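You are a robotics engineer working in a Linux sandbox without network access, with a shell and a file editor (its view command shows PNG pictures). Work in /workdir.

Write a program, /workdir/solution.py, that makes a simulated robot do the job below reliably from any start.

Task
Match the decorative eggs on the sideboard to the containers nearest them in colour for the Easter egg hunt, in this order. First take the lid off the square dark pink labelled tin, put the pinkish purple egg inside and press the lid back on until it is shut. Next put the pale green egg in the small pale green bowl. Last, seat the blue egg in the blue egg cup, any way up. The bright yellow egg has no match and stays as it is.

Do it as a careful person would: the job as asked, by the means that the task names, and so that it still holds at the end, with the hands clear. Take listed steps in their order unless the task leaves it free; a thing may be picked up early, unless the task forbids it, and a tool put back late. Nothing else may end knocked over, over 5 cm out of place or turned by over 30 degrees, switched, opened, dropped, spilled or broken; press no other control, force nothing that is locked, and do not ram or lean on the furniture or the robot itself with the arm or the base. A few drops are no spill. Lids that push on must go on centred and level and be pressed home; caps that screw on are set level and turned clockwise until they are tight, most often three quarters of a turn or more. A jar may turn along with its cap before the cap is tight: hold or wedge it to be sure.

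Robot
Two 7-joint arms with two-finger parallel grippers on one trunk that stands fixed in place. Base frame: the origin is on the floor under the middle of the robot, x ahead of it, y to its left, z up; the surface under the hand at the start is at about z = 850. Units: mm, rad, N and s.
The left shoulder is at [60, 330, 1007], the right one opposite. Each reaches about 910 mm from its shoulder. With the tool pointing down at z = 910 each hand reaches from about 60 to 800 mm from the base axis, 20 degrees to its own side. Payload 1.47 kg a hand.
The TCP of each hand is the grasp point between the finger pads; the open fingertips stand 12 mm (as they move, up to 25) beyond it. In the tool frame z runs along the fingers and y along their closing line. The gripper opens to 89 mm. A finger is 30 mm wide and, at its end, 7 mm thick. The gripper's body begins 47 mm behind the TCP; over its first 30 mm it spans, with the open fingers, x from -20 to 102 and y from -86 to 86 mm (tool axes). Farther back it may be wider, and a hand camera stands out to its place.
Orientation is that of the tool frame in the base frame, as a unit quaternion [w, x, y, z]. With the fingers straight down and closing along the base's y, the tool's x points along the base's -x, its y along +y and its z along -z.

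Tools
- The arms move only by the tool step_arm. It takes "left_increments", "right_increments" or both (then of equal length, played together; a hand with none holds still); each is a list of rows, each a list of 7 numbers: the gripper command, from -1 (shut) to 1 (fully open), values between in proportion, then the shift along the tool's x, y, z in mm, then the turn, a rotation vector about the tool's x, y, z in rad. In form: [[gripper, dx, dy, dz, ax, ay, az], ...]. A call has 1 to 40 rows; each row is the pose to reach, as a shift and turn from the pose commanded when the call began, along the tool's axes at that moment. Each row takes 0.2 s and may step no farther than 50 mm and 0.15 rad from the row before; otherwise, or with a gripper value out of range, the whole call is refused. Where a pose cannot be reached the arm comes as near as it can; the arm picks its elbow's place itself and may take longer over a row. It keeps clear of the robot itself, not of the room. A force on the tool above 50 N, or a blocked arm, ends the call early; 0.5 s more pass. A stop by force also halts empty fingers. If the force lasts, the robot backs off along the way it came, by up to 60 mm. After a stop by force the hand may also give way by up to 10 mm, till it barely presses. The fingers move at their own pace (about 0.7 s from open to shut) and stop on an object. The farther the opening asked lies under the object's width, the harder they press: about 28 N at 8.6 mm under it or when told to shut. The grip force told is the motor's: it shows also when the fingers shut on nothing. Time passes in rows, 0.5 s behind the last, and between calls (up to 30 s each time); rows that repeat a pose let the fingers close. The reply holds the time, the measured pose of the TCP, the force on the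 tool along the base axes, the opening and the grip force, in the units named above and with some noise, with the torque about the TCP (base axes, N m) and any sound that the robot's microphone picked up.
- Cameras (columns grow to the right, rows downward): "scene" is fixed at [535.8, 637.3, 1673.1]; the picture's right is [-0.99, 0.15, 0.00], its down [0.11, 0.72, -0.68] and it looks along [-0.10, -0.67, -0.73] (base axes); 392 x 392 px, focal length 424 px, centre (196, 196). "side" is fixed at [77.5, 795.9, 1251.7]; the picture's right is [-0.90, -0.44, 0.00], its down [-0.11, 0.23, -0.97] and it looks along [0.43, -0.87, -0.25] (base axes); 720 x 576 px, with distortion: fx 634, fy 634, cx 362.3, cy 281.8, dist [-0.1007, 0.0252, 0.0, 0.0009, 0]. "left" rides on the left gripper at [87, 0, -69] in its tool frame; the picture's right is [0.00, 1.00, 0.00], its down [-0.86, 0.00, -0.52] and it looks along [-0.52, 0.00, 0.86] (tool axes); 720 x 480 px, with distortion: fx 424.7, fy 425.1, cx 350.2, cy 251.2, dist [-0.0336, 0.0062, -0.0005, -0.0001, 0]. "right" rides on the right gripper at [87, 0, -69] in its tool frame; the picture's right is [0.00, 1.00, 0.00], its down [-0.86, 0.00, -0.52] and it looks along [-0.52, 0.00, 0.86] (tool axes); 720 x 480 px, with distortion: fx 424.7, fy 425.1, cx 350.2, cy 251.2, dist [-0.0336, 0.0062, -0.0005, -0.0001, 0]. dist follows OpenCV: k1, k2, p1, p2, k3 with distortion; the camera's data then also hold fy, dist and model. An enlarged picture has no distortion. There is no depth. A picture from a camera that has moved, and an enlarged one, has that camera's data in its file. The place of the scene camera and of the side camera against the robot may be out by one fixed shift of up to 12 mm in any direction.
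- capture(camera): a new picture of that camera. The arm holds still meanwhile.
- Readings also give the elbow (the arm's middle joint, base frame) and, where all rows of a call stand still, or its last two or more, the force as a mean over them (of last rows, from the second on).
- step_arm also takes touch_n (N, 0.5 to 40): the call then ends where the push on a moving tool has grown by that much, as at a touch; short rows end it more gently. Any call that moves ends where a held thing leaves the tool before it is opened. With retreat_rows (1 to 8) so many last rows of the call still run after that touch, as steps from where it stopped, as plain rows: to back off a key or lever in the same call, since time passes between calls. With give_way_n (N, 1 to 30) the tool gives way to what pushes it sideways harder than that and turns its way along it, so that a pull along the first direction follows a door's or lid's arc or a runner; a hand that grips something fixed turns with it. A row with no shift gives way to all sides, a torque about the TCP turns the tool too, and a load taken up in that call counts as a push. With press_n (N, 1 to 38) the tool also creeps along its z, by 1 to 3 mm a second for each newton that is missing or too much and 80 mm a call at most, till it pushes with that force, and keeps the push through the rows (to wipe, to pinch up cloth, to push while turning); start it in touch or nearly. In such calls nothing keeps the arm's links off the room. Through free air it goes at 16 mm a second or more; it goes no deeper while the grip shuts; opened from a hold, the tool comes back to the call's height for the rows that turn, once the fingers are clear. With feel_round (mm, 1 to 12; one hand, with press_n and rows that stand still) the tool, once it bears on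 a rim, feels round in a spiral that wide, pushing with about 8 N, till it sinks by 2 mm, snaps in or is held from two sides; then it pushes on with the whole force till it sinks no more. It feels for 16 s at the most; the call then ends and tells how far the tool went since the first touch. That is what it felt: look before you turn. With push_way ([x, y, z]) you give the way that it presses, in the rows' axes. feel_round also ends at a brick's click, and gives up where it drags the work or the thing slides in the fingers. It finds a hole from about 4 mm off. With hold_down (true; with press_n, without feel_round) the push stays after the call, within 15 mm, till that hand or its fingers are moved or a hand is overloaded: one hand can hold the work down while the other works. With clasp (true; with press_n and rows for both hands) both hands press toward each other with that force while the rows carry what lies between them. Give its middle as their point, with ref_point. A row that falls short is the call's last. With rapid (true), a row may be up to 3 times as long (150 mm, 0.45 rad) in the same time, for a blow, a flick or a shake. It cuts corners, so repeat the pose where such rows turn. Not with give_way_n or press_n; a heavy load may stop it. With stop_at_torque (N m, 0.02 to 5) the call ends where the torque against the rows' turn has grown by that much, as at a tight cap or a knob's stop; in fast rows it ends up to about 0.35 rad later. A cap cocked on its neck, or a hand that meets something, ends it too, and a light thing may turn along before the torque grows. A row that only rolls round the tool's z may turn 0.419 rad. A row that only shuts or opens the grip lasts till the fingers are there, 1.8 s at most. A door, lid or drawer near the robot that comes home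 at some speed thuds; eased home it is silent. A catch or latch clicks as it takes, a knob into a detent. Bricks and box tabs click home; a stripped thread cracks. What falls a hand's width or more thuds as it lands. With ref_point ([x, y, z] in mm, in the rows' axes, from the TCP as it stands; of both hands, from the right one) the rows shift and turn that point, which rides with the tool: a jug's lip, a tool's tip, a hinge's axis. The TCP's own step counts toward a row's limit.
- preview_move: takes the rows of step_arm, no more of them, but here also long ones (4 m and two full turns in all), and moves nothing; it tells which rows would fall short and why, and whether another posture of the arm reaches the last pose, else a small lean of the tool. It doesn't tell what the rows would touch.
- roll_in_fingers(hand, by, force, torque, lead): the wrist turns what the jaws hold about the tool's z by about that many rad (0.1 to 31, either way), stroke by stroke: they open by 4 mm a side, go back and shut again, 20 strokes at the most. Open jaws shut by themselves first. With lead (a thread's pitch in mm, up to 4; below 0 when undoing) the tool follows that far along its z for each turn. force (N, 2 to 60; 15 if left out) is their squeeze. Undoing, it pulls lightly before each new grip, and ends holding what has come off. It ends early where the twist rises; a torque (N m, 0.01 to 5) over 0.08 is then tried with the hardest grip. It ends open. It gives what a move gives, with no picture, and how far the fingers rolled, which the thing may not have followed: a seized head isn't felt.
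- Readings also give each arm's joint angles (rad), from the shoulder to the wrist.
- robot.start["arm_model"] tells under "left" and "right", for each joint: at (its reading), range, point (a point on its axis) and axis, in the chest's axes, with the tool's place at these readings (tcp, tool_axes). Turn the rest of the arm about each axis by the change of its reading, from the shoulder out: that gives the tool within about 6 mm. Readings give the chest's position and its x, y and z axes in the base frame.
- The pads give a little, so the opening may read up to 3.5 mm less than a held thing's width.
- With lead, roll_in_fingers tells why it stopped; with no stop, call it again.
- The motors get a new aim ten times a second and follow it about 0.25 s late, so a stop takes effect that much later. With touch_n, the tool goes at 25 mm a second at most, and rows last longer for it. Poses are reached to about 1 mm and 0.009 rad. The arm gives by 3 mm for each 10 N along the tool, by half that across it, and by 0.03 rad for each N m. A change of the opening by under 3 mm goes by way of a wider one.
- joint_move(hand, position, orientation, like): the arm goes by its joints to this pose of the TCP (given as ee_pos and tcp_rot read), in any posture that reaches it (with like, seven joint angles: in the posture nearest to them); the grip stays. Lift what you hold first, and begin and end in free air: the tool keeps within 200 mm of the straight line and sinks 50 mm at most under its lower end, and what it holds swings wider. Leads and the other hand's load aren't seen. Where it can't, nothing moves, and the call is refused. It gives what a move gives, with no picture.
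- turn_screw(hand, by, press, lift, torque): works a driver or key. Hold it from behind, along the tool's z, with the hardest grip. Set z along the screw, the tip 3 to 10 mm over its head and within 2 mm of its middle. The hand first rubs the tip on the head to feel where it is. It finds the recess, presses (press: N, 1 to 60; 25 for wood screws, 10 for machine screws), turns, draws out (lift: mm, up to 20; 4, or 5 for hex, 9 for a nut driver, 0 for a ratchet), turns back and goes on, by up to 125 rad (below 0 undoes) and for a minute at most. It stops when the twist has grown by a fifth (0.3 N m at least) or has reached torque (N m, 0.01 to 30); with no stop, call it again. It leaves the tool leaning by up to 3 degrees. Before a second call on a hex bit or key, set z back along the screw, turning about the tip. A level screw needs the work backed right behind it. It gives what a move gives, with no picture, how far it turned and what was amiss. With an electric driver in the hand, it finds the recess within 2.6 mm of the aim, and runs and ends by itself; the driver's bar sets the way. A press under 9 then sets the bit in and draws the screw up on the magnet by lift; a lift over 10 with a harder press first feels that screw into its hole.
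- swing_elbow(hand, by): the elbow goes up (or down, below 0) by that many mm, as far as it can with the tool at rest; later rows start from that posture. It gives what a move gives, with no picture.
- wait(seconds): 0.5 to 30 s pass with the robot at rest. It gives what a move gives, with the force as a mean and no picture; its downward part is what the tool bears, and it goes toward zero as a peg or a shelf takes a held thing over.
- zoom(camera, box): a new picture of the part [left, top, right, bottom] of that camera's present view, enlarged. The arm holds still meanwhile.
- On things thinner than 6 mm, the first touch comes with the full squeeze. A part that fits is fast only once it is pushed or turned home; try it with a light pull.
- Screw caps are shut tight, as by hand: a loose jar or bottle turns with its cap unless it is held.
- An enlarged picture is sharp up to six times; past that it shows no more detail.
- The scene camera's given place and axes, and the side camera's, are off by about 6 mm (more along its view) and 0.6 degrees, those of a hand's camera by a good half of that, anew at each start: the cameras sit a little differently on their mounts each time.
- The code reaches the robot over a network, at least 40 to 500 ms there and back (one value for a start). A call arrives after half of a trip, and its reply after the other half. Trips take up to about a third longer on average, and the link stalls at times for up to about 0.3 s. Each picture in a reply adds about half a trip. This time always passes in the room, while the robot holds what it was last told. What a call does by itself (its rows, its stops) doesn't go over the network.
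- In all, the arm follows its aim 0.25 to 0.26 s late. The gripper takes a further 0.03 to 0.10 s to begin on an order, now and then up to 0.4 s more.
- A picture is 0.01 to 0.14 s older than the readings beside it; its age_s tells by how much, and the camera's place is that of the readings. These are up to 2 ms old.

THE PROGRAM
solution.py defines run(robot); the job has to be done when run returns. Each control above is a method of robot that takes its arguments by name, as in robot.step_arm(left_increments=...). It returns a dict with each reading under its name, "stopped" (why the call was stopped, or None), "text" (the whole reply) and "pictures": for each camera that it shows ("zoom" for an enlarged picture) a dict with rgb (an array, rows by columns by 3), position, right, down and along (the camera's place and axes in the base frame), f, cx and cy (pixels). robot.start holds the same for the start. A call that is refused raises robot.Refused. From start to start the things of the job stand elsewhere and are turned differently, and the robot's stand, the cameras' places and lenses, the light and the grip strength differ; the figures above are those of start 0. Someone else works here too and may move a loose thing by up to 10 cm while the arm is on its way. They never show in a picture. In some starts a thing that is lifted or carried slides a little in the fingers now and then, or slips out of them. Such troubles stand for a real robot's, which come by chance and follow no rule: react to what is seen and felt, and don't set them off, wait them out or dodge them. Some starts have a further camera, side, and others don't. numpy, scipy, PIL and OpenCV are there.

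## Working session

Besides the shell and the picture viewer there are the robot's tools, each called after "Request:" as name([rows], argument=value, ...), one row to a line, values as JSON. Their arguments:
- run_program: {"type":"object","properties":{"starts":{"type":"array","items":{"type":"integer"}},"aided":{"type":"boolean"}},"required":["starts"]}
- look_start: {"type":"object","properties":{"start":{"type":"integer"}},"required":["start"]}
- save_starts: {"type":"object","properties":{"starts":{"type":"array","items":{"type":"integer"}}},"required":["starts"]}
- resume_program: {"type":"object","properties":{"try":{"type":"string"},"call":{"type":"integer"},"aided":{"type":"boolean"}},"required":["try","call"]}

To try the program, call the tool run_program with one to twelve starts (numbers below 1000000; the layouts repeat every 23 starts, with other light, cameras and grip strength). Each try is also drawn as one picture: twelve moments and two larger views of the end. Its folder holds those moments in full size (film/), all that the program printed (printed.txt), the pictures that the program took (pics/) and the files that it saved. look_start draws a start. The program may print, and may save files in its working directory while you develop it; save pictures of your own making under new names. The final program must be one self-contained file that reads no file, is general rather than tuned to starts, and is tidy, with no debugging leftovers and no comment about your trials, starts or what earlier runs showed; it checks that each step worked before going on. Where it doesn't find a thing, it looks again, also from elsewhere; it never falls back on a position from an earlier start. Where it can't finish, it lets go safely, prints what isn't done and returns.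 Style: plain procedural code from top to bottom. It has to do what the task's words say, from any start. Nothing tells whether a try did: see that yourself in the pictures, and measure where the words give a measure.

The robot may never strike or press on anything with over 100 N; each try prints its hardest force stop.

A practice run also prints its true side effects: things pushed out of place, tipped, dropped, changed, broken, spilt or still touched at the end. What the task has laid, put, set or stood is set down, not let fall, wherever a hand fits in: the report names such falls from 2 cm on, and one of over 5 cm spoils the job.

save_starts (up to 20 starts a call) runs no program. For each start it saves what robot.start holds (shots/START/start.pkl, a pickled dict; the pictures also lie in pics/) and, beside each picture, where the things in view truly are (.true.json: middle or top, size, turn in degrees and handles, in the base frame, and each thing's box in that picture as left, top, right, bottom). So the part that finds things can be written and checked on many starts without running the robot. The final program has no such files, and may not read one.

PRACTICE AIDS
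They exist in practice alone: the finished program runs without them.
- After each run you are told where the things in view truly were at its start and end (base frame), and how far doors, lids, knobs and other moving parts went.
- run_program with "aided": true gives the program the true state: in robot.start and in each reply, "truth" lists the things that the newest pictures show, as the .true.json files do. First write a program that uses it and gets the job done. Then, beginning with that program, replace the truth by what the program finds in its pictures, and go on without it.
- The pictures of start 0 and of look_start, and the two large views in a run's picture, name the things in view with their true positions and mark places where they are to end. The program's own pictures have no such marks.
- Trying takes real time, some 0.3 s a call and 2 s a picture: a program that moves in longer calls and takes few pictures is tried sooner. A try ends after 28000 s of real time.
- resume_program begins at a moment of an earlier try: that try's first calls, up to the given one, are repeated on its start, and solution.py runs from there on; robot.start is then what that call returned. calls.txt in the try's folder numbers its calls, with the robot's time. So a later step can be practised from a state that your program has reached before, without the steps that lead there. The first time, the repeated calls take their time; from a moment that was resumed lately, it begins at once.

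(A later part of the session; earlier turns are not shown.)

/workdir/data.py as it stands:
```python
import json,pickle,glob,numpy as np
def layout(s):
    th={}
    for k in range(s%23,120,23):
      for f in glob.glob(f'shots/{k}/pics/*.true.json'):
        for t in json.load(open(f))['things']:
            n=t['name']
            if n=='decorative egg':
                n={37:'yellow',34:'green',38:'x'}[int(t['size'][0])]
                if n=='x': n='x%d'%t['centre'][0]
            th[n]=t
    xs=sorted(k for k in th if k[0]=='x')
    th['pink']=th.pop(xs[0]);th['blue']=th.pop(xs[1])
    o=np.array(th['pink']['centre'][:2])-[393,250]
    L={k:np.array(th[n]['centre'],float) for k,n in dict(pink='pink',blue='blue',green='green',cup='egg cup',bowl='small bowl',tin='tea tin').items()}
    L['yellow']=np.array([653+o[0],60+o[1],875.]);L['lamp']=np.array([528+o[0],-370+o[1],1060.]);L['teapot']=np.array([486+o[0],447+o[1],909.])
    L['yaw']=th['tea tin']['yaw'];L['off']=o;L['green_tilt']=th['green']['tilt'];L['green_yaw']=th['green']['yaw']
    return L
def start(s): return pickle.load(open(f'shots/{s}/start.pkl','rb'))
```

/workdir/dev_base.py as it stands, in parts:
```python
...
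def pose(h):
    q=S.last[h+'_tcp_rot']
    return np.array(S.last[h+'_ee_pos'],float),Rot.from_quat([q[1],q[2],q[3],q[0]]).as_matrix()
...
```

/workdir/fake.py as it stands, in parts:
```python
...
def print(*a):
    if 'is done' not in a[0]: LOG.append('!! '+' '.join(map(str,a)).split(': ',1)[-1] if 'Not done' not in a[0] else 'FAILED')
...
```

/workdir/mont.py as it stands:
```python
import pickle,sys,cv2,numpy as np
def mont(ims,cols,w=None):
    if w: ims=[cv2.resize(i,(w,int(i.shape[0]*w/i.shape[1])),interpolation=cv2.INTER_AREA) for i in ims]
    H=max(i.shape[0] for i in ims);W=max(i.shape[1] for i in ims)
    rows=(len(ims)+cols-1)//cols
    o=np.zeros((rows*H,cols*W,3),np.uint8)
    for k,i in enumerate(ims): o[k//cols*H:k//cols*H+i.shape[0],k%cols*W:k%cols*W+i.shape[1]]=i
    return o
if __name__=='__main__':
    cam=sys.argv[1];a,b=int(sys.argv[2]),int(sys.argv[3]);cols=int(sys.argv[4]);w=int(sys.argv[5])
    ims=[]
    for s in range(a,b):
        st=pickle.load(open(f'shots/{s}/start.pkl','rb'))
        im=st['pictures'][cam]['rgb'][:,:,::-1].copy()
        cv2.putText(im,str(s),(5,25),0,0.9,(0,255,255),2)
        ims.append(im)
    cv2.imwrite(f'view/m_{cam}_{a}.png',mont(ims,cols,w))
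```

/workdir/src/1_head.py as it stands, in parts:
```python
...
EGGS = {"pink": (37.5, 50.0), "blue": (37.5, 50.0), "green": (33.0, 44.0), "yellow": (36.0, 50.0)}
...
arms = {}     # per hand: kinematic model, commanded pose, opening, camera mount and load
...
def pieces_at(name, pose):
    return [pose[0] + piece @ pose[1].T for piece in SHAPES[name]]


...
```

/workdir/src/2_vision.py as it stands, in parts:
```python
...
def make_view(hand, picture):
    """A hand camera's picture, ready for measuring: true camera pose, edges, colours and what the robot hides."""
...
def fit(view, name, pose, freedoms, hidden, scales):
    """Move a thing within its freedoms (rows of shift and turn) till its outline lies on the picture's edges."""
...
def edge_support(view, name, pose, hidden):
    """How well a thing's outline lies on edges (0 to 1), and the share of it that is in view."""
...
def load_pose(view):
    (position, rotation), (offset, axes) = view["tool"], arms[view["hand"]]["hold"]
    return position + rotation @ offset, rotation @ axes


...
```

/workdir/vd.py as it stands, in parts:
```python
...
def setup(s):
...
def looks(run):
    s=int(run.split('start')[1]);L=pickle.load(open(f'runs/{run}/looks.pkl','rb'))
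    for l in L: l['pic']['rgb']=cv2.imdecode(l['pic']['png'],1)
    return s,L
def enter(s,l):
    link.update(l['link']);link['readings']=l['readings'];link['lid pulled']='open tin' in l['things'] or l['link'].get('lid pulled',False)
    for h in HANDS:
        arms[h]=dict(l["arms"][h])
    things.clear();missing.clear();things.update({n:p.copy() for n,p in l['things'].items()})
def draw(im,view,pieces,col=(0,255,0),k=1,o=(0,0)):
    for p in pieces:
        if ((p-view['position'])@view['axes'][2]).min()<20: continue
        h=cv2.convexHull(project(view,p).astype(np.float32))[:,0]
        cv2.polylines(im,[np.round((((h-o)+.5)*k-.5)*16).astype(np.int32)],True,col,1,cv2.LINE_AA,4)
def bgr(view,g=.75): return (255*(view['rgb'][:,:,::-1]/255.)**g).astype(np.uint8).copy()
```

```bash
cd /workdir && grep -H "slid" runs/02[1-3]*/log.txt | grep -v PRINT | head -0; grep -H "slid" runs/02[1-3]*/printed.txt | cut -c1-200; grep -H "LOOK.*hold" runs/023*/log.txt | sed 's/LOOK \([0-9]*\) \(.\) \([a-z_]*\).* hold/L\1 \3/' | awk '{print}' | cut -c1-160 | head -100
```

```text
runs/021_start11/printed.txt:[148] slid lid hold [-0.2 -0.3 19. ] d [-1.2  0.   2.6] [ 0.  12.1  0. ]
runs/021_start13/printed.txt:[260] slid blue hold [ 0.5  0.  14. ] d [-0.3 -0.7 -0.1] [ 5.1 -8.2  0.1]
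runs/021_start20/printed.txt:[227] slid green hold [-1.  -0.4 13.7] d [-1.1  0.4  0.8] [ 0.8  6.8 -0.4]
runs/021_start21/printed.txt:[207] slid green hold [-0.7 -0.4 12.1] d [-2.5 -0.7 -0.6] [-3.5 11.5 -2.7]
runs/021_start22/printed.txt:[263] slid lid hold [ 2.1  1.5 18.5] d [-1.  -0.   1.6] [ 0.  -6.6  0. ]
runs/022_start101/printed.txt:[266] slid green hold [ 1.5 -0.  11.5] d [ 4.3 -0.  -3.4] [ 0. -0. -0.]
runs/022_start108/printed.txt:[254] slid blue hold [9.8 0.  5. ] d [ 6.5  0.  -9.6] [-0.  0.  0.]
runs/022_start109/printed.txt:[228] slid blue hold [ 3.4  0.  11.8] d [ 1.7  0.  -2.8] [ 0. -0.  0.]
runs/023_start111/printed.txt:[285] slid blue hold [-9.1 -0.  25.9] d [-9.7 -0.  13.3] [-0.  0. -0.]
runs/023_start111/printed.txt:[288] slid blue hold [-9.9  0.3 28. ] d [-0.8  0.3  2.1] [  0.4 -12.8  -2.3]
runs/023_start112/printed.txt:[121] slid pink hold [-10.4   0.   18.2] d [-10.6   0.    0. ] [ 0. -0.  0.]
runs/023_start115/printed.txt:[186] slid green hold [-4.6  0.  15.2] d [-4.4  0.  -0. ] [-0. -0. -0.]
runs/023_start116/printed.txt:[57] slid lid hold [-3.5  0.  16.9] d [-3.1  0.   0. ] [-0. -0. -0.]
runs/023_start11/log.txt:  60.1 L3 pull_lid_off [-0.5 -0.  16.9] d [-0.5 -0.   0. ] [-0. -0.  0.]
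runs/023_start11/log.txt: 107.6 L8 take_up [ 0.4 -0.  16.6] d [ 1. -0. -0.] [-0.  0. -0.]
runs/023_start11/log.txt: 113.0 L9 approach [ 0.2 -0.  16.6] d [-0.1  0.  -0. ] [0. 0. 0.]
runs/023_start11/log.txt: 116.2 L10 approach [ 0.1 -0.  16.6] d [-0.1 -0.  -0. ] [-0. -0. -0.]
runs/023_start11/log.txt: 121.5 L11 set_egg_in [ 0.1 -0.  16.6] d [0. 0. 0.] [-0. -0. -0.]
runs/023_start11/log.txt: 155.0 L16 take_up [ 1.4  0.  16.2] d [0.7 0.  0. ] [ 0. -0.  0.]
runs/023_start11/log.txt: 159.2 L17 approach [ 1.8 -0.  16.2] d [ 0.4 -0.   0. ] [-0.  0.  0.]
runs/023_start11/log.txt: 219.3 L22 take_up [ 0.  -0.  14.4] d [ 0.2 -0.  -0. ] [ 0.  0. -0.]
runs/023_start11/log.txt: 223.2 L23 approach [-0.1 -0.  14.4] d [-0.1  0.  -0. ] [-0. -0. -0.]
runs/023_start11/log.txt: 227.4 L24 approach [-0.2 -0.  14.4] d [-0.1 -0.  -0. ] [ 0.  0. -0.]
runs/023_start11/log.txt: 232.2 L25 set_egg_in [-0.2 -0.  14.4] d [0. 0. 0.] [-0. -0. -0.]
runs/023_start11/log.txt: 275.3 L30 take_up [ 1.5 -0.  13.6] d [ 0.9 -0.   0. ] [-0.  0. -0.]
runs/023_start11/log.txt: 282.2 L31 approach [ 1.6 -0.  13.6] d [0.1 0.  0. ] [ 0. -0.  0.]
runs/023_start11/log.txt: 285.8 L32 approach [ 1.3  0.  13.6] d [-0.3  0.   0. ] [-0. -0. -0.]
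runs/023_start11/log.txt: 291.7 L33 set_egg_in [ 1.3  0.  13.6] d [0. 0. 0.] [-0.  0.  0.]
runs/023_start110/log.txt:  76.1 L6 pull_lid_off [ 0.4 -0.  16.8] d [-0.5 -0.  -0. ] [0. 0. 0.]
runs/023_start110/log.txt: 119.7 L12 take_up [-0.   0.  16.3] d [-0.1  0.   0. ] [-0.  0.  0.]
runs/023_start110/log.txt: 124.3 L13 approach [-0.1  0.  16.3] d [-0.1 -0.  -0. ] [-0.  0.  0.]
runs/023_start110/log.txt: 129.1 L14 set_egg_in [-0.1  0.  16.3] d [0. 0. 0.] [ 0. -0. -0.]
runs/023_start110/log.txt: 161.6 L19 take_up [ 1.1  0.  16.4] d [0.7 0.  0. ] [ 0. -0. -0.]
runs/023_start110/log.txt: 165.3 L20 approach [ 1.3  0.  16.1] d [ 0.2  0.  -0.3] [ 0.  0. -0.]
runs/023_start110/log.txt: 232.4 L26 take_up [ 1.2 -0.  14. ] d [ 1.6 -0.  -0. ] [ 0.  0. -0.]
runs/023_start110/log.txt: 235.0 L27 approach [ 1.1  0.  14.1] d [-0.2  0.   0. ] [-0. -0. -0.]
runs/023_start110/log.txt: 238.9 L28 set_egg_in [ 1.1  0.  14.1] d [0. 0. 0.] [0. 0. 0.]
runs/023_start110/log.txt: 275.4 L33 take_up [ 0.8 -0.  13.5] d [ 0.5 -0.   0. ] [-0.  0. -0.]
runs/023_start110/log.txt: 281.0 L34 approach [ 1.1 -0.  13.5] d [0.2 0.  0. ] [-0.  0.  0.]
runs/023_start110/log.txt: 286.6 L35 set_egg_in [ 1.1 -0.  13.5] d [0. 0. 0.] [-0.  0.  0.]
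runs/023_start111/log.txt:  59.7 L3 pull_lid_off [-1.1  0.  16.8] d [-1.5  0.  -0. ] [-0.  0.  0.]
runs/023_start111/log.txt: 114.3 L9 take_up [ 0.1  0.  18.1] d [0.2 0.  0. ] [0. 0. 0.]
runs/023_start111/log.txt: 120.0 L10 approach [-0.2  0.  18.1] d [-0.3  0.   0. ] [-0. -0.  0.]
runs/023_start111/log.txt: 125.4 L11 set_egg_in [-0.2  0.  18.1] d [0. 0. 0.] [0. 0. 0.]
runs/023_start111/log.txt: 165.7 L16 take_up [ 3.  -0.  19.8] d [-0.5 -0.   0. ] [ 0. -0. -0.]
runs/023_start111/log.txt: 168.9 L17 approach [ 3.4  0.  19.1] d [ 0.4  0.  -0.7] [-0. -0.  0.]
runs/023_start111/log.txt: 227.9 L22 take_up [ 0.7 -0.  13.6] d [ 1.8 -0.   0. ] [-0. -0.  0.]
runs/023_start111/log.txt: 233.1 L23 approach [ 0.6  0.  13.6] d [-0.1  0.   0. ] [-0.  0. -0.]
runs/023_start111/log.txt: 236.5 L24 approach [ 0.6  0.  13.6] d [ 0. -0. -0.] [ 0. -0.  0.]
runs/023_start111/log.txt: 241.3 L25 set_egg_in [ 0.6  0.  13.6] d [0. 0. 0.] [-0. -0. -0.]
runs/023_start111/log.txt: 284.9 L30 take_up [-9.1 -0.  25.9] d [-9.7 -0.  13.3] [-0.  0. -0.]
runs/023_start111/log.txt: 288.5 L31 approach [-9.9  0.3 28. ] d [-0.8  0.3  2.1] [  0.4 -12.8  -2.3]
runs/023_start111/log.txt: 288.5 L32 overview [-9.8  0.3 28. ] d [0.1 0.  0. ] [0. 0. 0.]
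runs/023_start111/log.txt: 294.5 L34 approach [-9.8  0.3 28. ] d [0.1 0.  0. ] [ 0. -0.  0.]
runs/023_start111/log.txt: 299.5 L35 set_egg_in [-9.8  0.3 28. ] d [0. 0. 0.] [0. 0. 0.]
runs/023_start112/log.txt:  62.8 L4 pull_lid_off [ 3.1 -0.  18.9] d [-0. -0.  0.] [-0. -0.  0.]
runs/023_start112/log.txt: 110.5 L9 take_up [ 0.2  0.  18.2] d [0.3 0.  0. ] [ 0. -0.  0.]
runs/023_start112/log.txt: 121.1 L10 approach [-10.4   0.   18.2] d [-10.6   0.    0. ] [ 0. -0.  0.]
runs/023_start112/log.txt: 125.5 L11 set_egg_in [-10.4   0.   18.2] d [0. 0. 0.] [ 0. -0. -0.]
runs/023_start112/log.txt: 164.0 L16 take_up [ 0.2  0.  15.3] d [ 1.2  0.  -1.3] [ 0. -0.  0.]
runs/023_start112/log.txt: 169.5 L17 approach [ 0.5  0.  15.3] d [0.3 0.  0. ] [ 0. -0. -0.]
runs/023_start112/log.txt: 241.1 L22 take_up [ 1.3 -0.  13.5] d [ 0.4 -0.   0. ] [ 0.  0. -0.]
runs/023_start112/log.txt: 244.4 L23 approach [ 0.9 -0.  13.5] d [-0.3  0.  -0. ] [-0. -0. -0.]
runs/023_start112/log.txt: 248.1 L24 approach [ 0.3  0.  13.5] d [-0.6  0.  -0. ] [-0. -0. -0.]
runs/023_start112/log.txt: 252.4 L25 set_egg_in [ 0.3  0.  13.5] d [0. 0. 0.] [ 0.  0. -0.]
runs/023_start112/log.txt: 294.8 L30 take_up [ 0.1 -0.  13.5] d [-0.9 -0.   0. ] [ 0. -0.  0.]
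runs/023_start112/log.txt: 301.3 L31 approach [-1.3 -0.  13.5] d [-1.4 -0.  -0. ] [-0.  0. -0.]
runs/023_start112/log.txt: 301.3 L32 overview [-1.3 -0.  13.5] d [ 0. -0.  0.] [-0. -0. -0.]
runs/023_start112/log.txt: 317.7 L35 approach [-0.1 -0.  13.5] d [ 1.2 -0.  -0. ] [0. 0. 0.]
runs/023_start112/log.txt: 322.7 L36 set_egg_in [-0.1 -0.  13.5] d [0. 0. 0.] [ 0. -0.  0.]
runs/023_start113/log.txt:  54.4 L5 pull_lid_off [ 3.   0.  18.8] d [-1.  0.  0.] [ 0.  0. -0.]
runs/023_start113/log.txt:  92.2 L10 take_up [ 1.1 -0.  17.9] d [ 1.2 -0.   0. ] [-0. -0. -0.]
runs/023_start113/log.txt:  96.5 L11 approach [ 0.7 -0.  17.9] d [-0.4  0.   0. ] [-0. -0. -0.]
runs/023_start113/log.txt: 100.9 L12 set_egg_in [ 0.7 -0.  17.9] d [0. 0. 0.] [-0. -0.  0.]
runs/023_start113/log.txt: 134.4 L18 take_up [ 0.6 -0.  16.4] d [ 0.4 -0.   0. ] [-0.  0.  0.]
runs/023_start113/log.txt: 139.9 L19 approach [ 0.6 -0.  16.4] d [-0.  0. -0.] [0. 0. 0.]
runs/023_start113/log.txt: 192.2 L24 take_up [ 0.3  0.  13.1] d [1.1 0.  0. ] [-0. -0.  0.]
runs/023_start113/log.txt: 194.7 L25 approach [ 0.2  0.  13.1] d [-0.1  0.   0. ] [-0. -0. -0.]
runs/023_start113/log.txt: 197.5 L26 approach [ 0.1  0.  13.1] d [-0.1  0.  -0. ] [-0. -0. -0.]
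runs/023_start113/log.txt: 201.4 L27 set_egg_in [ 0.1  0.  13.1] d [0. 0. 0.] [-0. -0.  0.]
runs/023_start113/log.txt: 235.9 L32 take_up [ 2.4  0.  14.5] d [ 0.9  0.  -0. ] [-0. -0. -0.]
runs/023_start113/log.txt: 243.6 L33 approach [ 2.3  0.  14.5] d [-0.1 -0.   0. ] [-0. -0. -0.]
runs/023_start113/log.txt: 248.7 L34 set_egg_in [ 2.3  0.  14.5] d [0. 0. 0.] [ 0. -0. -0.]
runs/023_start114/log.txt:  56.7 L3 pull_lid_off [-0.1 -0.  16.8] d [-0.5 -0.   0. ] [ 0. -0. -0.]
runs/023_start114/log.txt:  93.4 L8 take_up [ 0.2 -0.  16.4] d [-0.1 -0.  -0. ] [-0. -0.  0.]
runs/023_start114/log.txt:  96.2 L9 approach [-0.  -0.  16.4] d [-0.2  0.  -0. ] [0. 0. 0.]
runs/023_start114/log.txt:  96.2 L11 overview [ 0.1 -0.  16.4] d [ 0.1 -0.  -0. ] [-0. -0.  0.]
runs/023_start114/log.txt: 100.9 L12 approach [ 0.2 -0.  16.4] d [0.2 0.  0. ] [-0. -0.  0.]
runs/023_start114/log.txt: 104.6 L13 set_egg_in [ 0.2 -0.  16.4] d [0. 0. 0.] [-0.  0.  0.]
runs/023_start114/log.txt: 136.8 L19 take_up [ 3.6 -0.  18.7] d [ 0.3 -0.   0. ] [-0. -0.  0.]
runs/023_start114/log.txt: 139.3 L20 approach [ 3.4 -0.  18.7] d [-0.2 -0.   0. ] [ 0. -0. -0.]
runs/023_start114/log.txt: 196.1 L25 take_up [ 2.2  0.  13.2] d [1.8 0.  0. ] [ 0.  0. -0.]
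runs/023_start114/log.txt: 200.3 L26 approach [ 1.8  0.  13.2] d [-0.3  0.   0. ] [ 0.  0. -0.]
runs/023_start114/log.txt: 203.9 L27 set_egg_in [ 1.8  0.  13.2] d [0. 0. 0.] [ 0. -0.  0.]
runs/023_start114/log.txt: 239.4 L32 take_up [-0.3  0.  13. ] d [0.3 0.  0. ] [ 0. -0. -0.]
runs/023_start114/log.txt: 247.2 L33 approach [-2.5  0.  13. ] d [-2.2  0.  -0. ] [-0. -0. -0.]
runs/023_start114/log.txt: 247.2 L34 overview [-2.4  0.  13.1] d [0.1 0.  0. ] [0. 0. 0.]
runs/023_start114/log.txt: 267.6 L37 approach [-2.8  0.  13.1] d [-0.4  0.  -0. ] [-0. -0. -0.]
runs/023_start114/log.txt: 272.6 L38 set_egg_in [-2.8  0.  13.1] d [0. 0. 0.] [ 0.  0. -0.]
runs/023_start115/log.txt:  55.7 L4 pull_lid_off [-0.5  0.  16.9] d [0.1 0.  0. ] [-0.  0. -0.]
runs/023_start115/log.txt:  92.3 L9 take_up [-0.1 -0.  17.4] d [ 0.3 -0.  -0. ] [ 0.  0. -0.]
runs/023_start115/log.txt:  96.8 L10 approach [-0.4 -0.  17.5] d [-0.3 -0.   0. ] [-0. -0. -0.]
runs/023_start115/log.txt: 101.4 L11 set_egg_in [-0.4 -0.  17.5] d [0. 0. 0.] [-0. -0.  0.]
runs/023_start115/log.txt: 128.7 L16 take_up [ 0.8 -0.  17. ] d [ 0.5 -0.  -0. ] [0. 0. 0.]
runs/023_start115/log.txt: 131.9 L17 approach [ 1.1 -0.  17. ] d [0.3 0.  0. ] [ 0. -0. -0.]
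runs/023_start115/log.txt: 181.7 L22 take_up [-0.2 -0.  15.2] d [ 0.8 -0.  -0. ] [-0.  0.  0.]
runs/023_start115/log.txt: 185.9 L23 approach [-4.6  0.  15.2] d [-4.4  0.  -0. ] [-0. -0. -0.]
runs/023_start115/log.txt: 188.8 L24 approach [-4.7 -0.  15.2] d [-0.1 -0.  -0. ] [-0.  0. -0.]
runs/023_start115/log.txt: 192.7 L25 set_egg_in [-4.7 -0.  15.2] d [0. 0. 0.] [-0.  0.  0.]
runs/023_start115/log.txt: 233.7 L31 take_up [ 1.1  0.  14.3] d [0.2 0.  0. ] [0. 0. 0.]
runs/023_start115/log.txt: 239.9 L32 approach [ 1.3  0.  14.3] d [ 0.1  0.  -0. ] [-0.  0. -0.]
runs/023_start115/log.txt: 245.5 L33 set_egg_in [ 1.3  0.  14.3] d [0. 0. 0.] [ 0. -0.  0.]
runs/023_start116/log.txt:  56.6 L4 pull_lid_off [-3.5  0.  16.9] d [-3.1  0.   0. ] [-0. -0. -0.]
```

```bash
cd /workdir && cat > x6.py <<'EOF'
exec(open('vd.py').read())
# supports of the held egg's hypotheses
for run in sys.argv[1:]:
    s,L=looks(run);setup(s);o=[]
    for i,l in enumerate(L):
        h=l['hand'];n=l['arms'][h]['load']
        if n not in EGGS or l['arms'][h]['way out']: continue
        enter(s,l);view=make_view(h,l['pic']);pose,hidden=load_pose(view),view['robot']*0
        ways = np.kron(np.eye(2), view["tool"][1].T)[[0, 2, 4, 1, 3, 5]] * np.c_[[3, 6, 0.15, 1, 0.15, 0.15]]
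        fits = [pose] + [fit(view, n, pose, ways[:c], hidden, (1.5, 0.8, 0.4, 0.2, 0.08)) for c in (1,2,3,6)]
        su=np.array([edge_support(view,n,f,hidden)[0] for f in fits])
        d=[np.r_[(f[0]-pose[0])@view['tool'][1][:,[0,2]],np.degrees(Rotation.from_matrix(f[1]@pose[1].T).magnitude())].round().astype(int).tolist() for f in fits[1:]]
        if su[1]<.7 or su.max()-su[1]>.04: print(run,i,n,su,d,flush=True)
        o.append(su[1])
    print(run,np.array(o))
EOF
(timeout 560 python3 x6.py $(ls runs | grep -E '^02[12]') > /tmp/r1.txt 2>&1 &) ; timeout 560 python3 x6.py $(ls runs | grep -E '^023|^020') > /tmp/r2.txt 2>&1; sleep 45; cat /tmp/r1.txt /tmp/r2.txt
```

```text
021_start11 8 pink [0.81 0.81 0.76 0.77 0.9 ] [[0, 0, 0], [-2, 3, 0], [-4, 5, 7], [0, 0, 4]]
021_start11 10 pink [0.47 0.48 0.47 0.47 0.47] [[-1, 0, 0], [-3, 1, 0], [-2, 0, 3], [-2, 0, 3]]
021_start11 28 green [0.63 0.64 0.66 0.66 0.66] [[-1, 0, 0], [1, -2, 0], [1, -1, 3], [1, -1, 4]]
021_start11 29 green [0.61 0.63 0.63 0.63 0.63] [[1, 0, 0], [3, -1, 0], [2, -1, 1], [2, -1, 2]]
021_start11 34 blue [0.79 0.78 0.72 0.83 0.86] [[1, 0, 0], [-3, 4, 0], [-5, 5, 16], [0, 0, 6]]
021_start11 [0.81 0.77 0.48 0.87 0.64 0.63 0.78 0.77 0.71]
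021_start13 8 pink [0.8  0.86 0.86 0.84 0.9 ] [[1, 0, 0], [1, 0, 0], [-2, 4, 9], [1, 0, 4]]
021_start13 10 pink [0.4  0.42 0.43 0.43 0.47] [[-1, 0, 0], [-3, 2, 0], [-3, 2, 0], [-4, 3, 7]]
021_start13 29 blue [0.81 0.81 0.82 0.82 0.85] [[0, 0, 0], [2, -2, 0], [2, -2, 2], [1, 0, 5]]
021_start13 30 blue [0.72 0.72 0.75 0.74 0.78] [[0, 0, 0], [2, -2, 0], [2, -3, 2], [0, -1, 6]]
021_start13 [0.86 0.71 0.42 0.81 0.72 0.74 0.81 0.81 0.72]
021_start14 9 pink [0.69 0.69 0.69 0.7  0.7 ] [[0, 0, 0], [0, 0, 0], [0, 1, 4], [0, 0, 3]]
021_start14 10 pink [0.69 0.69 0.69 0.69 0.69] [[0, 0, 0], [0, 0, 0], [-1, 1, 3], [-1, 0, 2]]
021_start14 22 green [0.59 0.58 0.59 0.59 0.61] [[-1, 0, 0], [0, -1, 0], [-1, 1, 6], [1, -1, 3]]
021_start14 23 green [0.5  0.51 0.41 0.5  0.52] [[0, 0, 0], [-6, 10, 0], [0, 1, 5], [2, -1, 3]]
021_start14 30 blue [0.6  0.6  0.6  0.6  0.62] [[0, 0, 0], [1, -1, 0], [1, -1, 2], [-1, 1, 5]]
021_start14 [0.9  0.69 0.69 0.76 0.58 0.51 0.83 0.76 0.6 ]
021_start15 8 pink [0.84 0.85 0.79 0.86 0.91] [[0, 0, 0], [-1, 3, 0], [-2, 4, 11], [1, 0, 3]]
021_start15 9 pink [0.68 0.72 0.73 0.73 0.78] [[-1, 0, 0], [0, -1, 0], [1, -2, 2], [0, -1, 4]]
021_start15 10 pink [0.5  0.5  0.52 0.52 0.52] [[0, 0, 0], [-4, 3, 0], [-4, 2, 2], [-3, 1, 7]]
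021_start15 21 green [0.7  0.69 0.7  0.7  0.74] [[0, 0, 0], [1, -1, 0], [0, 1, 6], [2, -1, 3]]
021_start15 22 green [0.72 0.71 0.7  0.73 0.76] [[0, 0, 0], [-1, 0, 0], [0, 1, 5], [2, -1, 2]]
021_start15 23 green [0.55 0.58 0.57 0.56 0.61] [[1, 0, 0], [0, 0, 0], [-1, 2, 7], [2, -1, 1]]
021_start15 28 blue [0.78 0.78 0.75 0.8  0.83] [[1, 0, 0], [-1, 2, 0], [-2, 3, 9], [0, 0, 4]]
021_start15 30 blue [0.68 0.68 0.68 0.68 0.68] [[0, 0, 0], [2, -2, 0], [2, -2, 2], [0, 0, 3]]
021_start15 [0.85 0.72 0.5  0.69 0.71 0.58 0.78 0.8  0.68]
021_start16 10 pink [0.46 0.46 0.48 0.48 0.48] [[0, 0, 0], [-4, 3, 0], [-5, 4, 4], [-4, 3, 3]]
021_start16 30 blue [0.77 0.76 0.81 0.81 0.81] [[0, 0, 0], [6, -8, 0], [5, -8, 3], [6, -8, 4]]
021_start16 [0.89 0.75 0.46 0.8  0.73 0.72 0.79 0.81 0.76]
021_start17 10 pink [0.59 0.66 0.64 0.65 0.66] [[-2, 0, 0], [-3, 1, 0], [-3, 1, 0], [-1, 0, 1]]
021_start17 21 green [0.78 0.79 0.78 0.8  0.83] [[1, 0, 0], [0, 1, 0], [-3, 4, 11], [0, 1, 7]]
021_start17 22 green [0.71 0.72 0.67 0.73 0.76] [[0, 0, 0], [-3, 2, 0], [-4, 4, 12], [0, 0, 2]]
021_start17 30 blue [0.68 0.68 0.68 0.69 0.69] [[0, 0, 0], [1, -1, 0], [0, 0, 5], [0, 0, 5]]
021_start17 [0.86 0.73 0.66 0.79 0.72 0.7  0.83 0.82 0.68]
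021_start18 23 green [0.68 0.68 0.69 0.69 0.68] [[0, 0, 0], [1, -1, 0], [1, 0, 3], [-1, 2, 8]]
021_start18 29 blue [0.7  0.7  0.7  0.71 0.71] [[0, 0, 0], [1, -1, 0], [1, -1, 5], [1, -1, 7]]
021_start18 [0.9  0.79 0.7  0.87 0.74 0.68 0.84 0.7  0.74]
021_start19 10 pink [0.45 0.45 0.47 0.47 0.49] [[0, 0, 0], [-5, 3, 0], [-6, 6, 9], [-4, 3, 3]]
021_start19 21 green [0.81 0.82 0.82 0.82 0.88] [[1, 0, 0], [3, -2, 0], [0, 2, 8], [2, -1, 3]]
021_start19 23 green [0.66 0.66 0.59 0.59 0.7 ] [[0, 0, 0], [-4, 3, 0], [-5, 3, 1], [1, -1, 3]]
021_start19 30 blue [0.67 0.67 0.68 0.68 0.68] [[0, 0, 0], [1, -1, 0], [1, 0, 3], [1, -1, 4]]
021_start19 [0.9  0.73 0.45 0.82 0.75 0.66 0.81 0.81 0.67]
021_start20 8 pink [0.77 0.78 0.74 0.77 0.91] [[0, 0, 0], [-2, 3, 0], [-4, 5, 9], [1, 0, 2]]
021_start20 10 pink [0.61 0.61 0.55 0.56 0.56] [[0, 0, 0], [-6, 3, 0], [-5, 2, 5], [-5, 2, 6]]
021_start20 21 green [0.68 0.7  0.7  0.71 0.69] [[1, 0, 0], [0, 0, 0], [-1, 2, 6], [0, 2, 4]]
021_start20 22 green [0.62 0.62 0.63 0.64 0.58] [[0, 0, 0], [-1, 0, 0], [-2, 2, 7], [-3, 4, 8]]
021_start20 23 green [0.62 0.63 0.63 0.66 0.67] [[0, 0, 0], [-1, 0, 0], [-2, 2, 8], [-1, 1, 4]]
021_start20 28 blue [0.78 0.78 0.74 0.79 0.83] [[0, 0, 0], [-1, 2, 0], [-3, 3, 13], [0, 0, 7]]
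021_start20 29 blue [0.77 0.76 0.74 0.76 0.81] [[0, 0, 0], [3, -3, 0], [2, -2, 1], [1, -1, 4]]
021_start20 30 blue [0.67 0.68 0.67 0.66 0.72] [[0, 0, 0], [3, -3, 0], [4, -4, 4], [0, -1, 5]]
021_start20 [0.78 0.81 0.61 0.7  0.62 0.63 0.78 0.76 0.68]
021_start21 10 pink [0.46 0.47 0.47 0.47 0.47] [[-1, 0, 0], [-3, 2, 0], [-4, 2, 3], [-3, 1, 3]]
021_start21 22 green [0.47 0.57 0.75 0.75 0.71] [[-8, 0, 0], [2, -6, 0], [1, -4, 4], [-2, -1, 9]]
021_start21 [0.89 0.73 0.47 0.77 0.57 0.74 0.78 0.77 0.79]
021_start22 8 pink [0.7  0.64 0.64 0.67 0.9 ] [[1, 0, 0], [-4, 4, 0], [-4, 5, 15], [0, 0, 2]]
021_start22 10 pink [0.67 0.67 0.67 0.67 0.67] [[0, 0, 0], [-1, 0, 0], [-1, 0, 0], [-1, 0, 1]]
021_start22 [0.64 0.73 0.67]
021_start8 22 green [0.64 0.64 0.64 0.67 0.67] [[0, 0, 0], [1, -1, 0], [-1, 1, 16], [1, -1, 12]]
021_start8 23 green [0.6  0.6  0.6  0.59 0.62] [[0, 0, 0], [1, -1, 0], [-1, 1, 5], [1, 0, 2]]
021_start8 [0.88 0.74 0.76 0.73 0.64 0.6  0.85 0.82 0.79]
022_start100 [0.89 0.71 0.76 0.89 0.82 0.71 0.86 0.82 0.77]
022_start101 10 pink [0.5  0.5  0.48 0.49 0.51] [[0, 0, 0], [-3, 2, 0], [-5, 5, 6], [-2, 2, 6]]
022_start101 21 green [0.72 0.69 0.8  0.79 0.79] [[2, 0, 0], [4, -3, 0], [4, -3, 2], [4, -3, 2]]
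022_start101 23 green [0.68 0.68 0.69 0.69 0.69] [[0, 0, 0], [-1, 1, 0], [-2, 2, 8], [-1, 1, 2]]
022_start101 [0.9  0.75 0.5  0.69 0.7  0.68 0.83 0.81 0.74]
022_start102 10 pink [0.58 0.59 0.57 0.57 0.57] [[0, 0, 0], [-5, 2, 0], [-3, 1, 4], [-5, 2, 4]]
022_start102 22 green [0.63 0.64 0.64 0.63 0.65] [[0, 0, 0], [-1, 0, 0], [0, 0, 2], [0, 0, 3]]
022_start102 23 green [0.53 0.53 0.53 0.53 0.53] [[0, 0, 0], [0, 0, 0], [0, 0, 2], [0, 0, 1]]
022_start102 [0.9  0.81 0.59 0.76 0.64 0.53 0.84 0.79 0.71]
022_start103 10 pink [0.46 0.45 0.47 0.47 0.47] [[0, 0, 0], [-4, 3, 0], [-4, 3, 0], [-4, 2, 2]]
022_start103 [0.91 0.75 0.45 0.88 0.81 0.72 0.87 0.81 0.74]
022_start104 10 pink [0.65 0.65 0.61 0.61 0.61] [[0, 0, 0], [-4, 3, 0], [-3, 1, 5], [-3, 1, 4]]
022_start104 30 blue [0.69 0.69 0.7  0.7  0.7 ] [[0, 0, 0], [-1, 1, 0], [0, 0, 3], [0, 0, 2]]
022_start104 [0.9  0.83 0.65 0.8  0.71 0.71 0.86 0.84 0.69]
022_start105 9 pink [0.67 0.68 0.69 0.69 0.69] [[-1, 0, 0], [1, -1, 0], [0, -1, 2], [0, -1, 2]]
022_start105 10 pink [0.68 0.68 0.68 0.68 0.68] [[0, 0, 0], [1, -1, 0], [0, 0, 2], [0, 0, 3]]
022_start105 [0.9  0.68 0.68 0.79 0.71 0.74 0.84 0.86 0.74]
022_start106 10 pink [0.47 0.47 0.49 0.5  0.49] [[-1, 0, 0], [-3, 2, 0], [-5, 4, 6], [-3, 2, 1]]
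022_start106 22 green [0.62 0.62 0.62 0.62 0.62] [[0, 0, 0], [1, -1, 0], [0, 0, 2], [0, 0, 3]]
022_start106 23 green [0.65 0.65 0.66 0.66 0.66] [[0, 0, 0], [1, -1, 0], [1, 0, 1], [1, 0, 2]]
022_start106 30 blue [0.55 0.55 0.55 0.56 0.55] [[0, 0, 0], [0, 0, 0], [0, 0, 4], [0, 0, 4]]
022_start106 [0.89 0.75 0.47 0.81 0.62 0.65 0.85 0.76 0.55]
022_start107 10 pink [0.53 0.53 0.51 0.51 0.51] [[0, 0, 0], [-5, 3, 0], [-5, 4, 4], [-5, 3, 1]]
022_start107 23 green [0.62 0.62 0.63 0.63 0.63] [[1, 0, 0], [2, -1, 0], [2, -1, 0], [2, -1, 2]]
022_start107 30 blue [0.62 0.62 0.62 0.63 0.62] [[0, 0, 0], [1, -1, 0], [1, -1, 3], [1, -1, 3]]
022_start107 [0.91 0.78 0.53 0.84 0.72 0.62 0.86 0.78 0.62]
022_start108 10 pink [0.48 0.48 0.49 0.49 0.5 ] [[-2, 0, 0], [-4, 2, 0], [-5, 4, 5], [-4, 3, 3]]
022_start108 30 blue [0.75 0.75 0.83 0.83 0.83] [[0, 0, 0], [7, -10, 0], [6, -9, 2], [6, -9, 4]]
022_start108 [0.91 0.79 0.48 0.79 0.72 0.71 0.84 0.8  0.75]
022_start109 10 pink [0.69 0.69 0.69 0.69 0.69] [[0, 0, 0], [0, 0, 0], [0, 0, 1], [-2, 1, 6]]
022_start109 29 blue [0.75 0.76 0.84 0.84 0.84] [[0, 0, 0], [2, -3, 0], [1, -2, 2], [1, -2, 3]]
022_start109 [0.89 0.77 0.69 0.82 0.76 0.74 0.83 0.76 0.72]
022_start11 10 pink [0.49 0.49 0.5  0.5  0.5 ] [[0, 0, 0], [-4, 2, 0], [-4, 2, 1], [-3, 1, 3]]
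022_start11 22 green [0.65 0.66 0.66 0.66 0.66] [[0, 0, 0], [0, -1, 0], [0, 0, 0], [0, 0, 2]]
022_start11 23 green [0.63 0.63 0.63 0.63 0.64] [[0, 0, 0], [0, 0, 0], [0, 0, 1], [0, 0, 1]]
022_start11 [0.9  0.77 0.49 0.85 0.66 0.63 0.86 0.82 0.72]
022_start22 10 pink [0.67 0.67 0.68 0.68 0.68] [[0, 0, 0], [1, -1, 0], [0, 0, 2], [-2, 0, 5]]
022_start22 28 green [0.64 0.64 0.65 0.65 0.65] [[-1, 0, 0], [1, -1, 0], [0, -1, 1], [0, -1, 2]]
022_start22 29 green [0.56 0.56 0.58 0.58 0.58] [[0, 0, 0], [2, -1, 0], [1, -1, 2], [1, -1, 2]]
022_start22 [0.88 0.71 0.67 0.73 0.64 0.56 0.89 0.82 0.71]
020_start4 8 pink [0.82 0.82 0.78 0.83 0.92] [[0, 0, 0], [-3, 4, 0], [-4, 5, 12], [0, 0, 3]]
020_start4 10 pink [0.48 0.49 0.51 0.52 0.52] [[0, 0, 0], [-6, 5, 0], [-6, 5, 4], [-5, 4, 3]]
020_start4 22 green [0.53 0.53 0.53 0.53 0.55] [[0, 0, 0], [0, 0, 0], [0, 0, 0], [0, 0, 4]]
020_start4 23 green [0.46 0.45 0.45 0.45 0.48] [[1, 0, 0], [-1, 2, 0], [-1, 2, 0], [0, 1, 6]]
020_start4 [0.82 0.76 0.49 0.77 0.53 0.45 0.83 0.86 0.75]
020_start6 8 pink [0.68 0.62 0.63 0.66 0.86] [[1, 0, 0], [-4, 3, 0], [-4, 4, 12], [0, 0, 2]]
020_start6 9 pink [0.68 0.68 0.68 0.68 0.68] [[0, 0, 0], [-1, 1, 0], [0, 1, 1], [0, 1, 1]]
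020_start6 10 pink [0.64 0.64 0.64 0.64 0.64] [[0, 0, 0], [-1, 0, 0], [-1, 1, 0], [-1, 1, 1]]
020_start6 22 green [0.67 0.67 0.67 0.67 0.67] [[-1, 0, 0], [0, 0, 0], [0, -1, 1], [0, -1, 1]]
020_start6 23 green [0.54 0.54 0.55 0.55 0.55] [[0, 0, 0], [1, -1, 0], [1, -1, 0], [1, -1, 3]]
020_start6 28 blue [0.78 0.81 0.8  0.82 0.85] [[1, 0, 0], [1, 0, 0], [-2, 3, 13], [1, 0, 6]]
020_start6 29 blue [0.75 0.76 0.79 0.75 0.8 ] [[0, 0, 0], [3, -3, 0], [-2, 2, 11], [0, -1, 6]]
020_start6 30 blue [0.66 0.66 0.69 0.69 0.7 ] [[0, 0, 0], [2, -3, 0], [2, -3, 1], [0, -1, 5]]
020_start6 [0.62 0.68 0.64 0.81 0.67 0.54 0.81 0.76 0.66]
023_start11 11 pink [0.5  0.49 0.49 0.49 0.5 ] [[0, 0, 0], [-3, 2, 0], [-4, 2, 1], [-3, 1, 3]]
023_start11 23 green [0.63 0.63 0.65 0.65 0.65] [[0, 0, 0], [1, -2, 0], [2, -2, 0], [1, -1, 3]]
023_start11 24 green [0.61 0.61 0.63 0.63 0.63] [[0, 0, 0], [2, -2, 0], [2, -2, 1], [2, -1, 3]]
023_start11 25 green [0.61 0.61 0.62 0.62 0.62] [[0, 0, 0], [2, -2, 0], [1, -1, 2], [2, -2, 2]]
023_start11 [0.9  0.89 0.77 0.49 0.87 0.63 0.61 0.61 0.86 0.86 0.81 0.72]
023_start110 14 pink [0.6 0.6 0.6 0.6 0.6] [[0, 0, 0], [0, 0, 0], [-1, 1, 3], [-1, 1, 2]]
023_start110 28 green [0.66 0.66 0.66 0.66 0.65] [[0, 0, 0], [1, -1, 0], [1, -1, 1], [-2, 2, 7]]
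023_start110 34 blue [0.65 0.65 0.66 0.66 0.66] [[0, 0, 0], [0, 0, 0], [0, 0, 6], [0, 0, 4]]
023_start110 [0.9  0.78 0.6  0.85 0.73 0.66 0.84 0.65 0.72]
023_start111 11 pink [0.46 0.46 0.46 0.46 0.47] [[0, 0, 0], [-4, 2, 0], [-4, 2, 1], [-3, 1, 4]]
023_start111 25 green [0.68 0.68 0.69 0.69 0.69] [[0, 0, 0], [1, -1, 0], [1, -1, 0], [0, -1, 5]]
023_start111 30 blue [0.62 0.62 0.69 0.76 0.64] [[0, 0, 0], [-10, 13, 0], [-9, 14, 14], [-5, 8, 14]]
023_start111 31 blue [0.68 0.68 0.7  0.83 0.8 ] [[0, 0, 0], [-1, 1, 0], [1, 0, 17], [-1, 2, 13]]
023_start111 [0.89 0.74 0.46 0.83 0.75 0.77 0.68 0.62 0.68 0.8  0.82 0.73]
023_start112 10 pink [0.19 0.43 0.71 0.7  0.73] [[-11, 0, 0], [-6, -6, 0], [-7, -6, 2], [-5, -7, 3]]
023_start112 11 pink [0.31 0.35 0.53 0.52 0.52] [[-6, 0, 0], [8, -11, 0], [6, -9, 4], [4, -8, 6]]
023_start112 23 green [0.67 0.67 0.68 0.68 0.68] [[0, 0, 0], [2, -2, 0], [0, 1, 6], [0, 1, 5]]
023_start112 24 green [0.65 0.65 0.59 0.59 0.6 ] [[-1, 0, 0], [-6, 9, 0], [-5, 7, 7], [-5, 8, 6]]
023_start112 25 green [0.69 0.69 0.69 0.7  0.7 ] [[1, 0, 0], [2, -2, 0], [-2, 3, 11], [-1, 2, 8]]
023_start112 31 blue [0.78 0.75 0.8  0.8  0.8 ] [[-1, 0, 0], [1, -2, 0], [1, -1, 5], [1, -1, 5]]
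023_start112 32 blue [0.75 0.75 0.8  0.81 0.81] [[0, 0, 0], [3, -2, 0], [2, -1, 5], [2, -1, 7]]
023_start112 [0.9  0.43 0.35 0.79 0.67 0.65 0.69 0.83 0.75 0.75 0.77 0.75]
023_start113 12 pink [0.5  0.5  0.51 0.51 0.51] [[0, 0, 0], [-4, 2, 0], [-4, 2, 0], [-3, 1, 4]]
023_start113 25 green [0.67 0.67 0.64 0.64 0.68] [[0, 0, 0], [-2, 3, 0], [-2, 3, 1], [0, 1, 5]]
023_start113 [0.9  0.78 0.5  0.78 0.67 0.78 0.75 0.81 0.78 0.83]
023_start114 27 green [0.65 0.65 0.65 0.66 0.66] [[0, 0, 0], [1, -1, 0], [1, -1, 4], [1, -1, 4]]
023_start114 [0.88 0.81 0.81 0.76 0.71 0.8  0.73 0.65 0.75 0.78 0.78 0.82 0.72]
023_start115 11 pink [0.47 0.49 0.51 0.51 0.51] [[-2, 0, 0], [-4, 2, 0], [-4, 3, 2], [-3, 2, 3]]
023_start115 23 green [0.44 0.59 0.69 0.69 0.69] [[-4, 0, 0], [3, -5, 0], [3, -4, 4], [3, -4, 4]]
023_start115 24 green [0.59 0.59 0.67 0.67 0.67] [[0, 0, 0], [7, -5, 0], [6, -4, 6], [6, -3, 7]]
023_start115 25 green [0.5  0.5  0.58 0.58 0.53] [[0, 0, 0], [7, -4, 0], [7, -4, 3], [2, 1, 9]]
023_start115 [0.9  0.78 0.49 0.84 0.59 0.59 0.5  0.85 0.83 0.71]
023_start116 12 pink [0.54 0.54 0.48 0.56 0.56] [[0, 0, 0], [-3, 4, 0], [-4, 5, 11], [-2, 3, 8]]
023_start116 [0.91 0.81 0.79 0.54 0.84 0.79 0.76 0.76 0.82 0.84 0.73]
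023_start117 15 pink [0.51 0.5  0.55 0.55 0.55] [[0, 0, 0], [-5, 3, 0], [-5, 3, 1], [-4, 2, 6]]
023_start117 32 green [0.55 0.55 0.57 0.57 0.59] [[0, 0, 0], [-4, 5, 0], [-4, 5, 4], [-3, 4, 10]]
023_start117 33 green [0.66 0.59 0.68 0.69 0.73] [[-3, 0, 0], [2, -3, 0], [1, -3, 4], [1, -2, 12]]
023_start117 34 green [0.55 0.56 0.51 0.6  0.62] [[0, 0, 0], [-4, 6, 0], [0, -1, 18], [1, -1, 12]]
023_start117 [0.9  0.77 0.5  0.55 0.59 0.56 0.77 0.78 0.71]
023_start22 10 pink [0.67 0.67 0.67 0.68 0.68] [[0, 0, 0], [1, -1, 0], [1, -1, 2], [-1, 0, 4]]
023_start22 26 green [0.73 0.72 0.75 0.75 0.76] [[-2, 0, 0], [2, -2, 0], [2, -2, 4], [2, -2, 4]]
023_start22 33 blue [0.65 0.66 0.66 0.66 0.67] [[0, 0, 0], [0, 0, 0], [0, 0, 2], [0, 0, 3]]
023_start22 [0.9  0.71 0.67 0.73 0.72 0.77 0.74 0.66 0.81 0.74]
```

```bash
cd /workdir && cat > x7.py <<'EOF'
exec(open('vd.py').read())
ims=[]
for a in sys.argv[1:]:
    run,i=a.split(':');s,L=looks(run);setup(s);col=[]
    for j in (int(i)-1,int(i)):
        l=L[j];enter(s,l);h=l['hand'];n=arms[h]['load'];view=make_view(h,l['pic']);im=bgr(view);pose,hidden=load_pose(view),view['robot']*0
        ways = np.kron(np.eye(2), view["tool"][1].T)[[0, 2, 4, 1, 3, 5]] * np.c_[[3, 6, 0.15, 1, 0.15, 0.15]]
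        fits = [pose] + [fit(view, n, pose, ways[:c], hidden, (1.5, 0.8, 0.4, 0.2, 0.08)) for c in (1,2)]
        im=cv2.resize(im[170:400,240:470],None,fx=2,fy=2,interpolation=cv2.INTER_CUBIC)
        for f,c in zip(fits,((0,255,0),(255,0,0),(0,0,255))): draw(im,view,pieces_at(n,f),c,2,(240,170))
        print(a,j,'gravity in tool',-view['tool'][1][2],'w',l['readings'][h+'_gripper_width'])
        col.append(im)
    ims.append(np.vstack(col))
cv2.imwrite('view/one.jpg',np.hstack(ims),[1,92])
EOF
python3 x7.py 023_start112:10 021_start21:22 023_start115:23
```

```text
023_start112:10 9 gravity in tool [-0.  0.  1.] w 37.8
023_start112:10 10 gravity in tool [0.01 0.   1.  ] w 36.0
021_start21:22 21 gravity in tool [-0.26 -0.    0.97] w 32.3
021_start21:22 22 gravity in tool [-0.26 -0.    0.97] w 32.3
023_start115:23 22 gravity in tool [-0.42  0.    0.91] w 31.9
023_start115:23 23 gravity in tool [-0.25  0.    0.97] w 31.9
```

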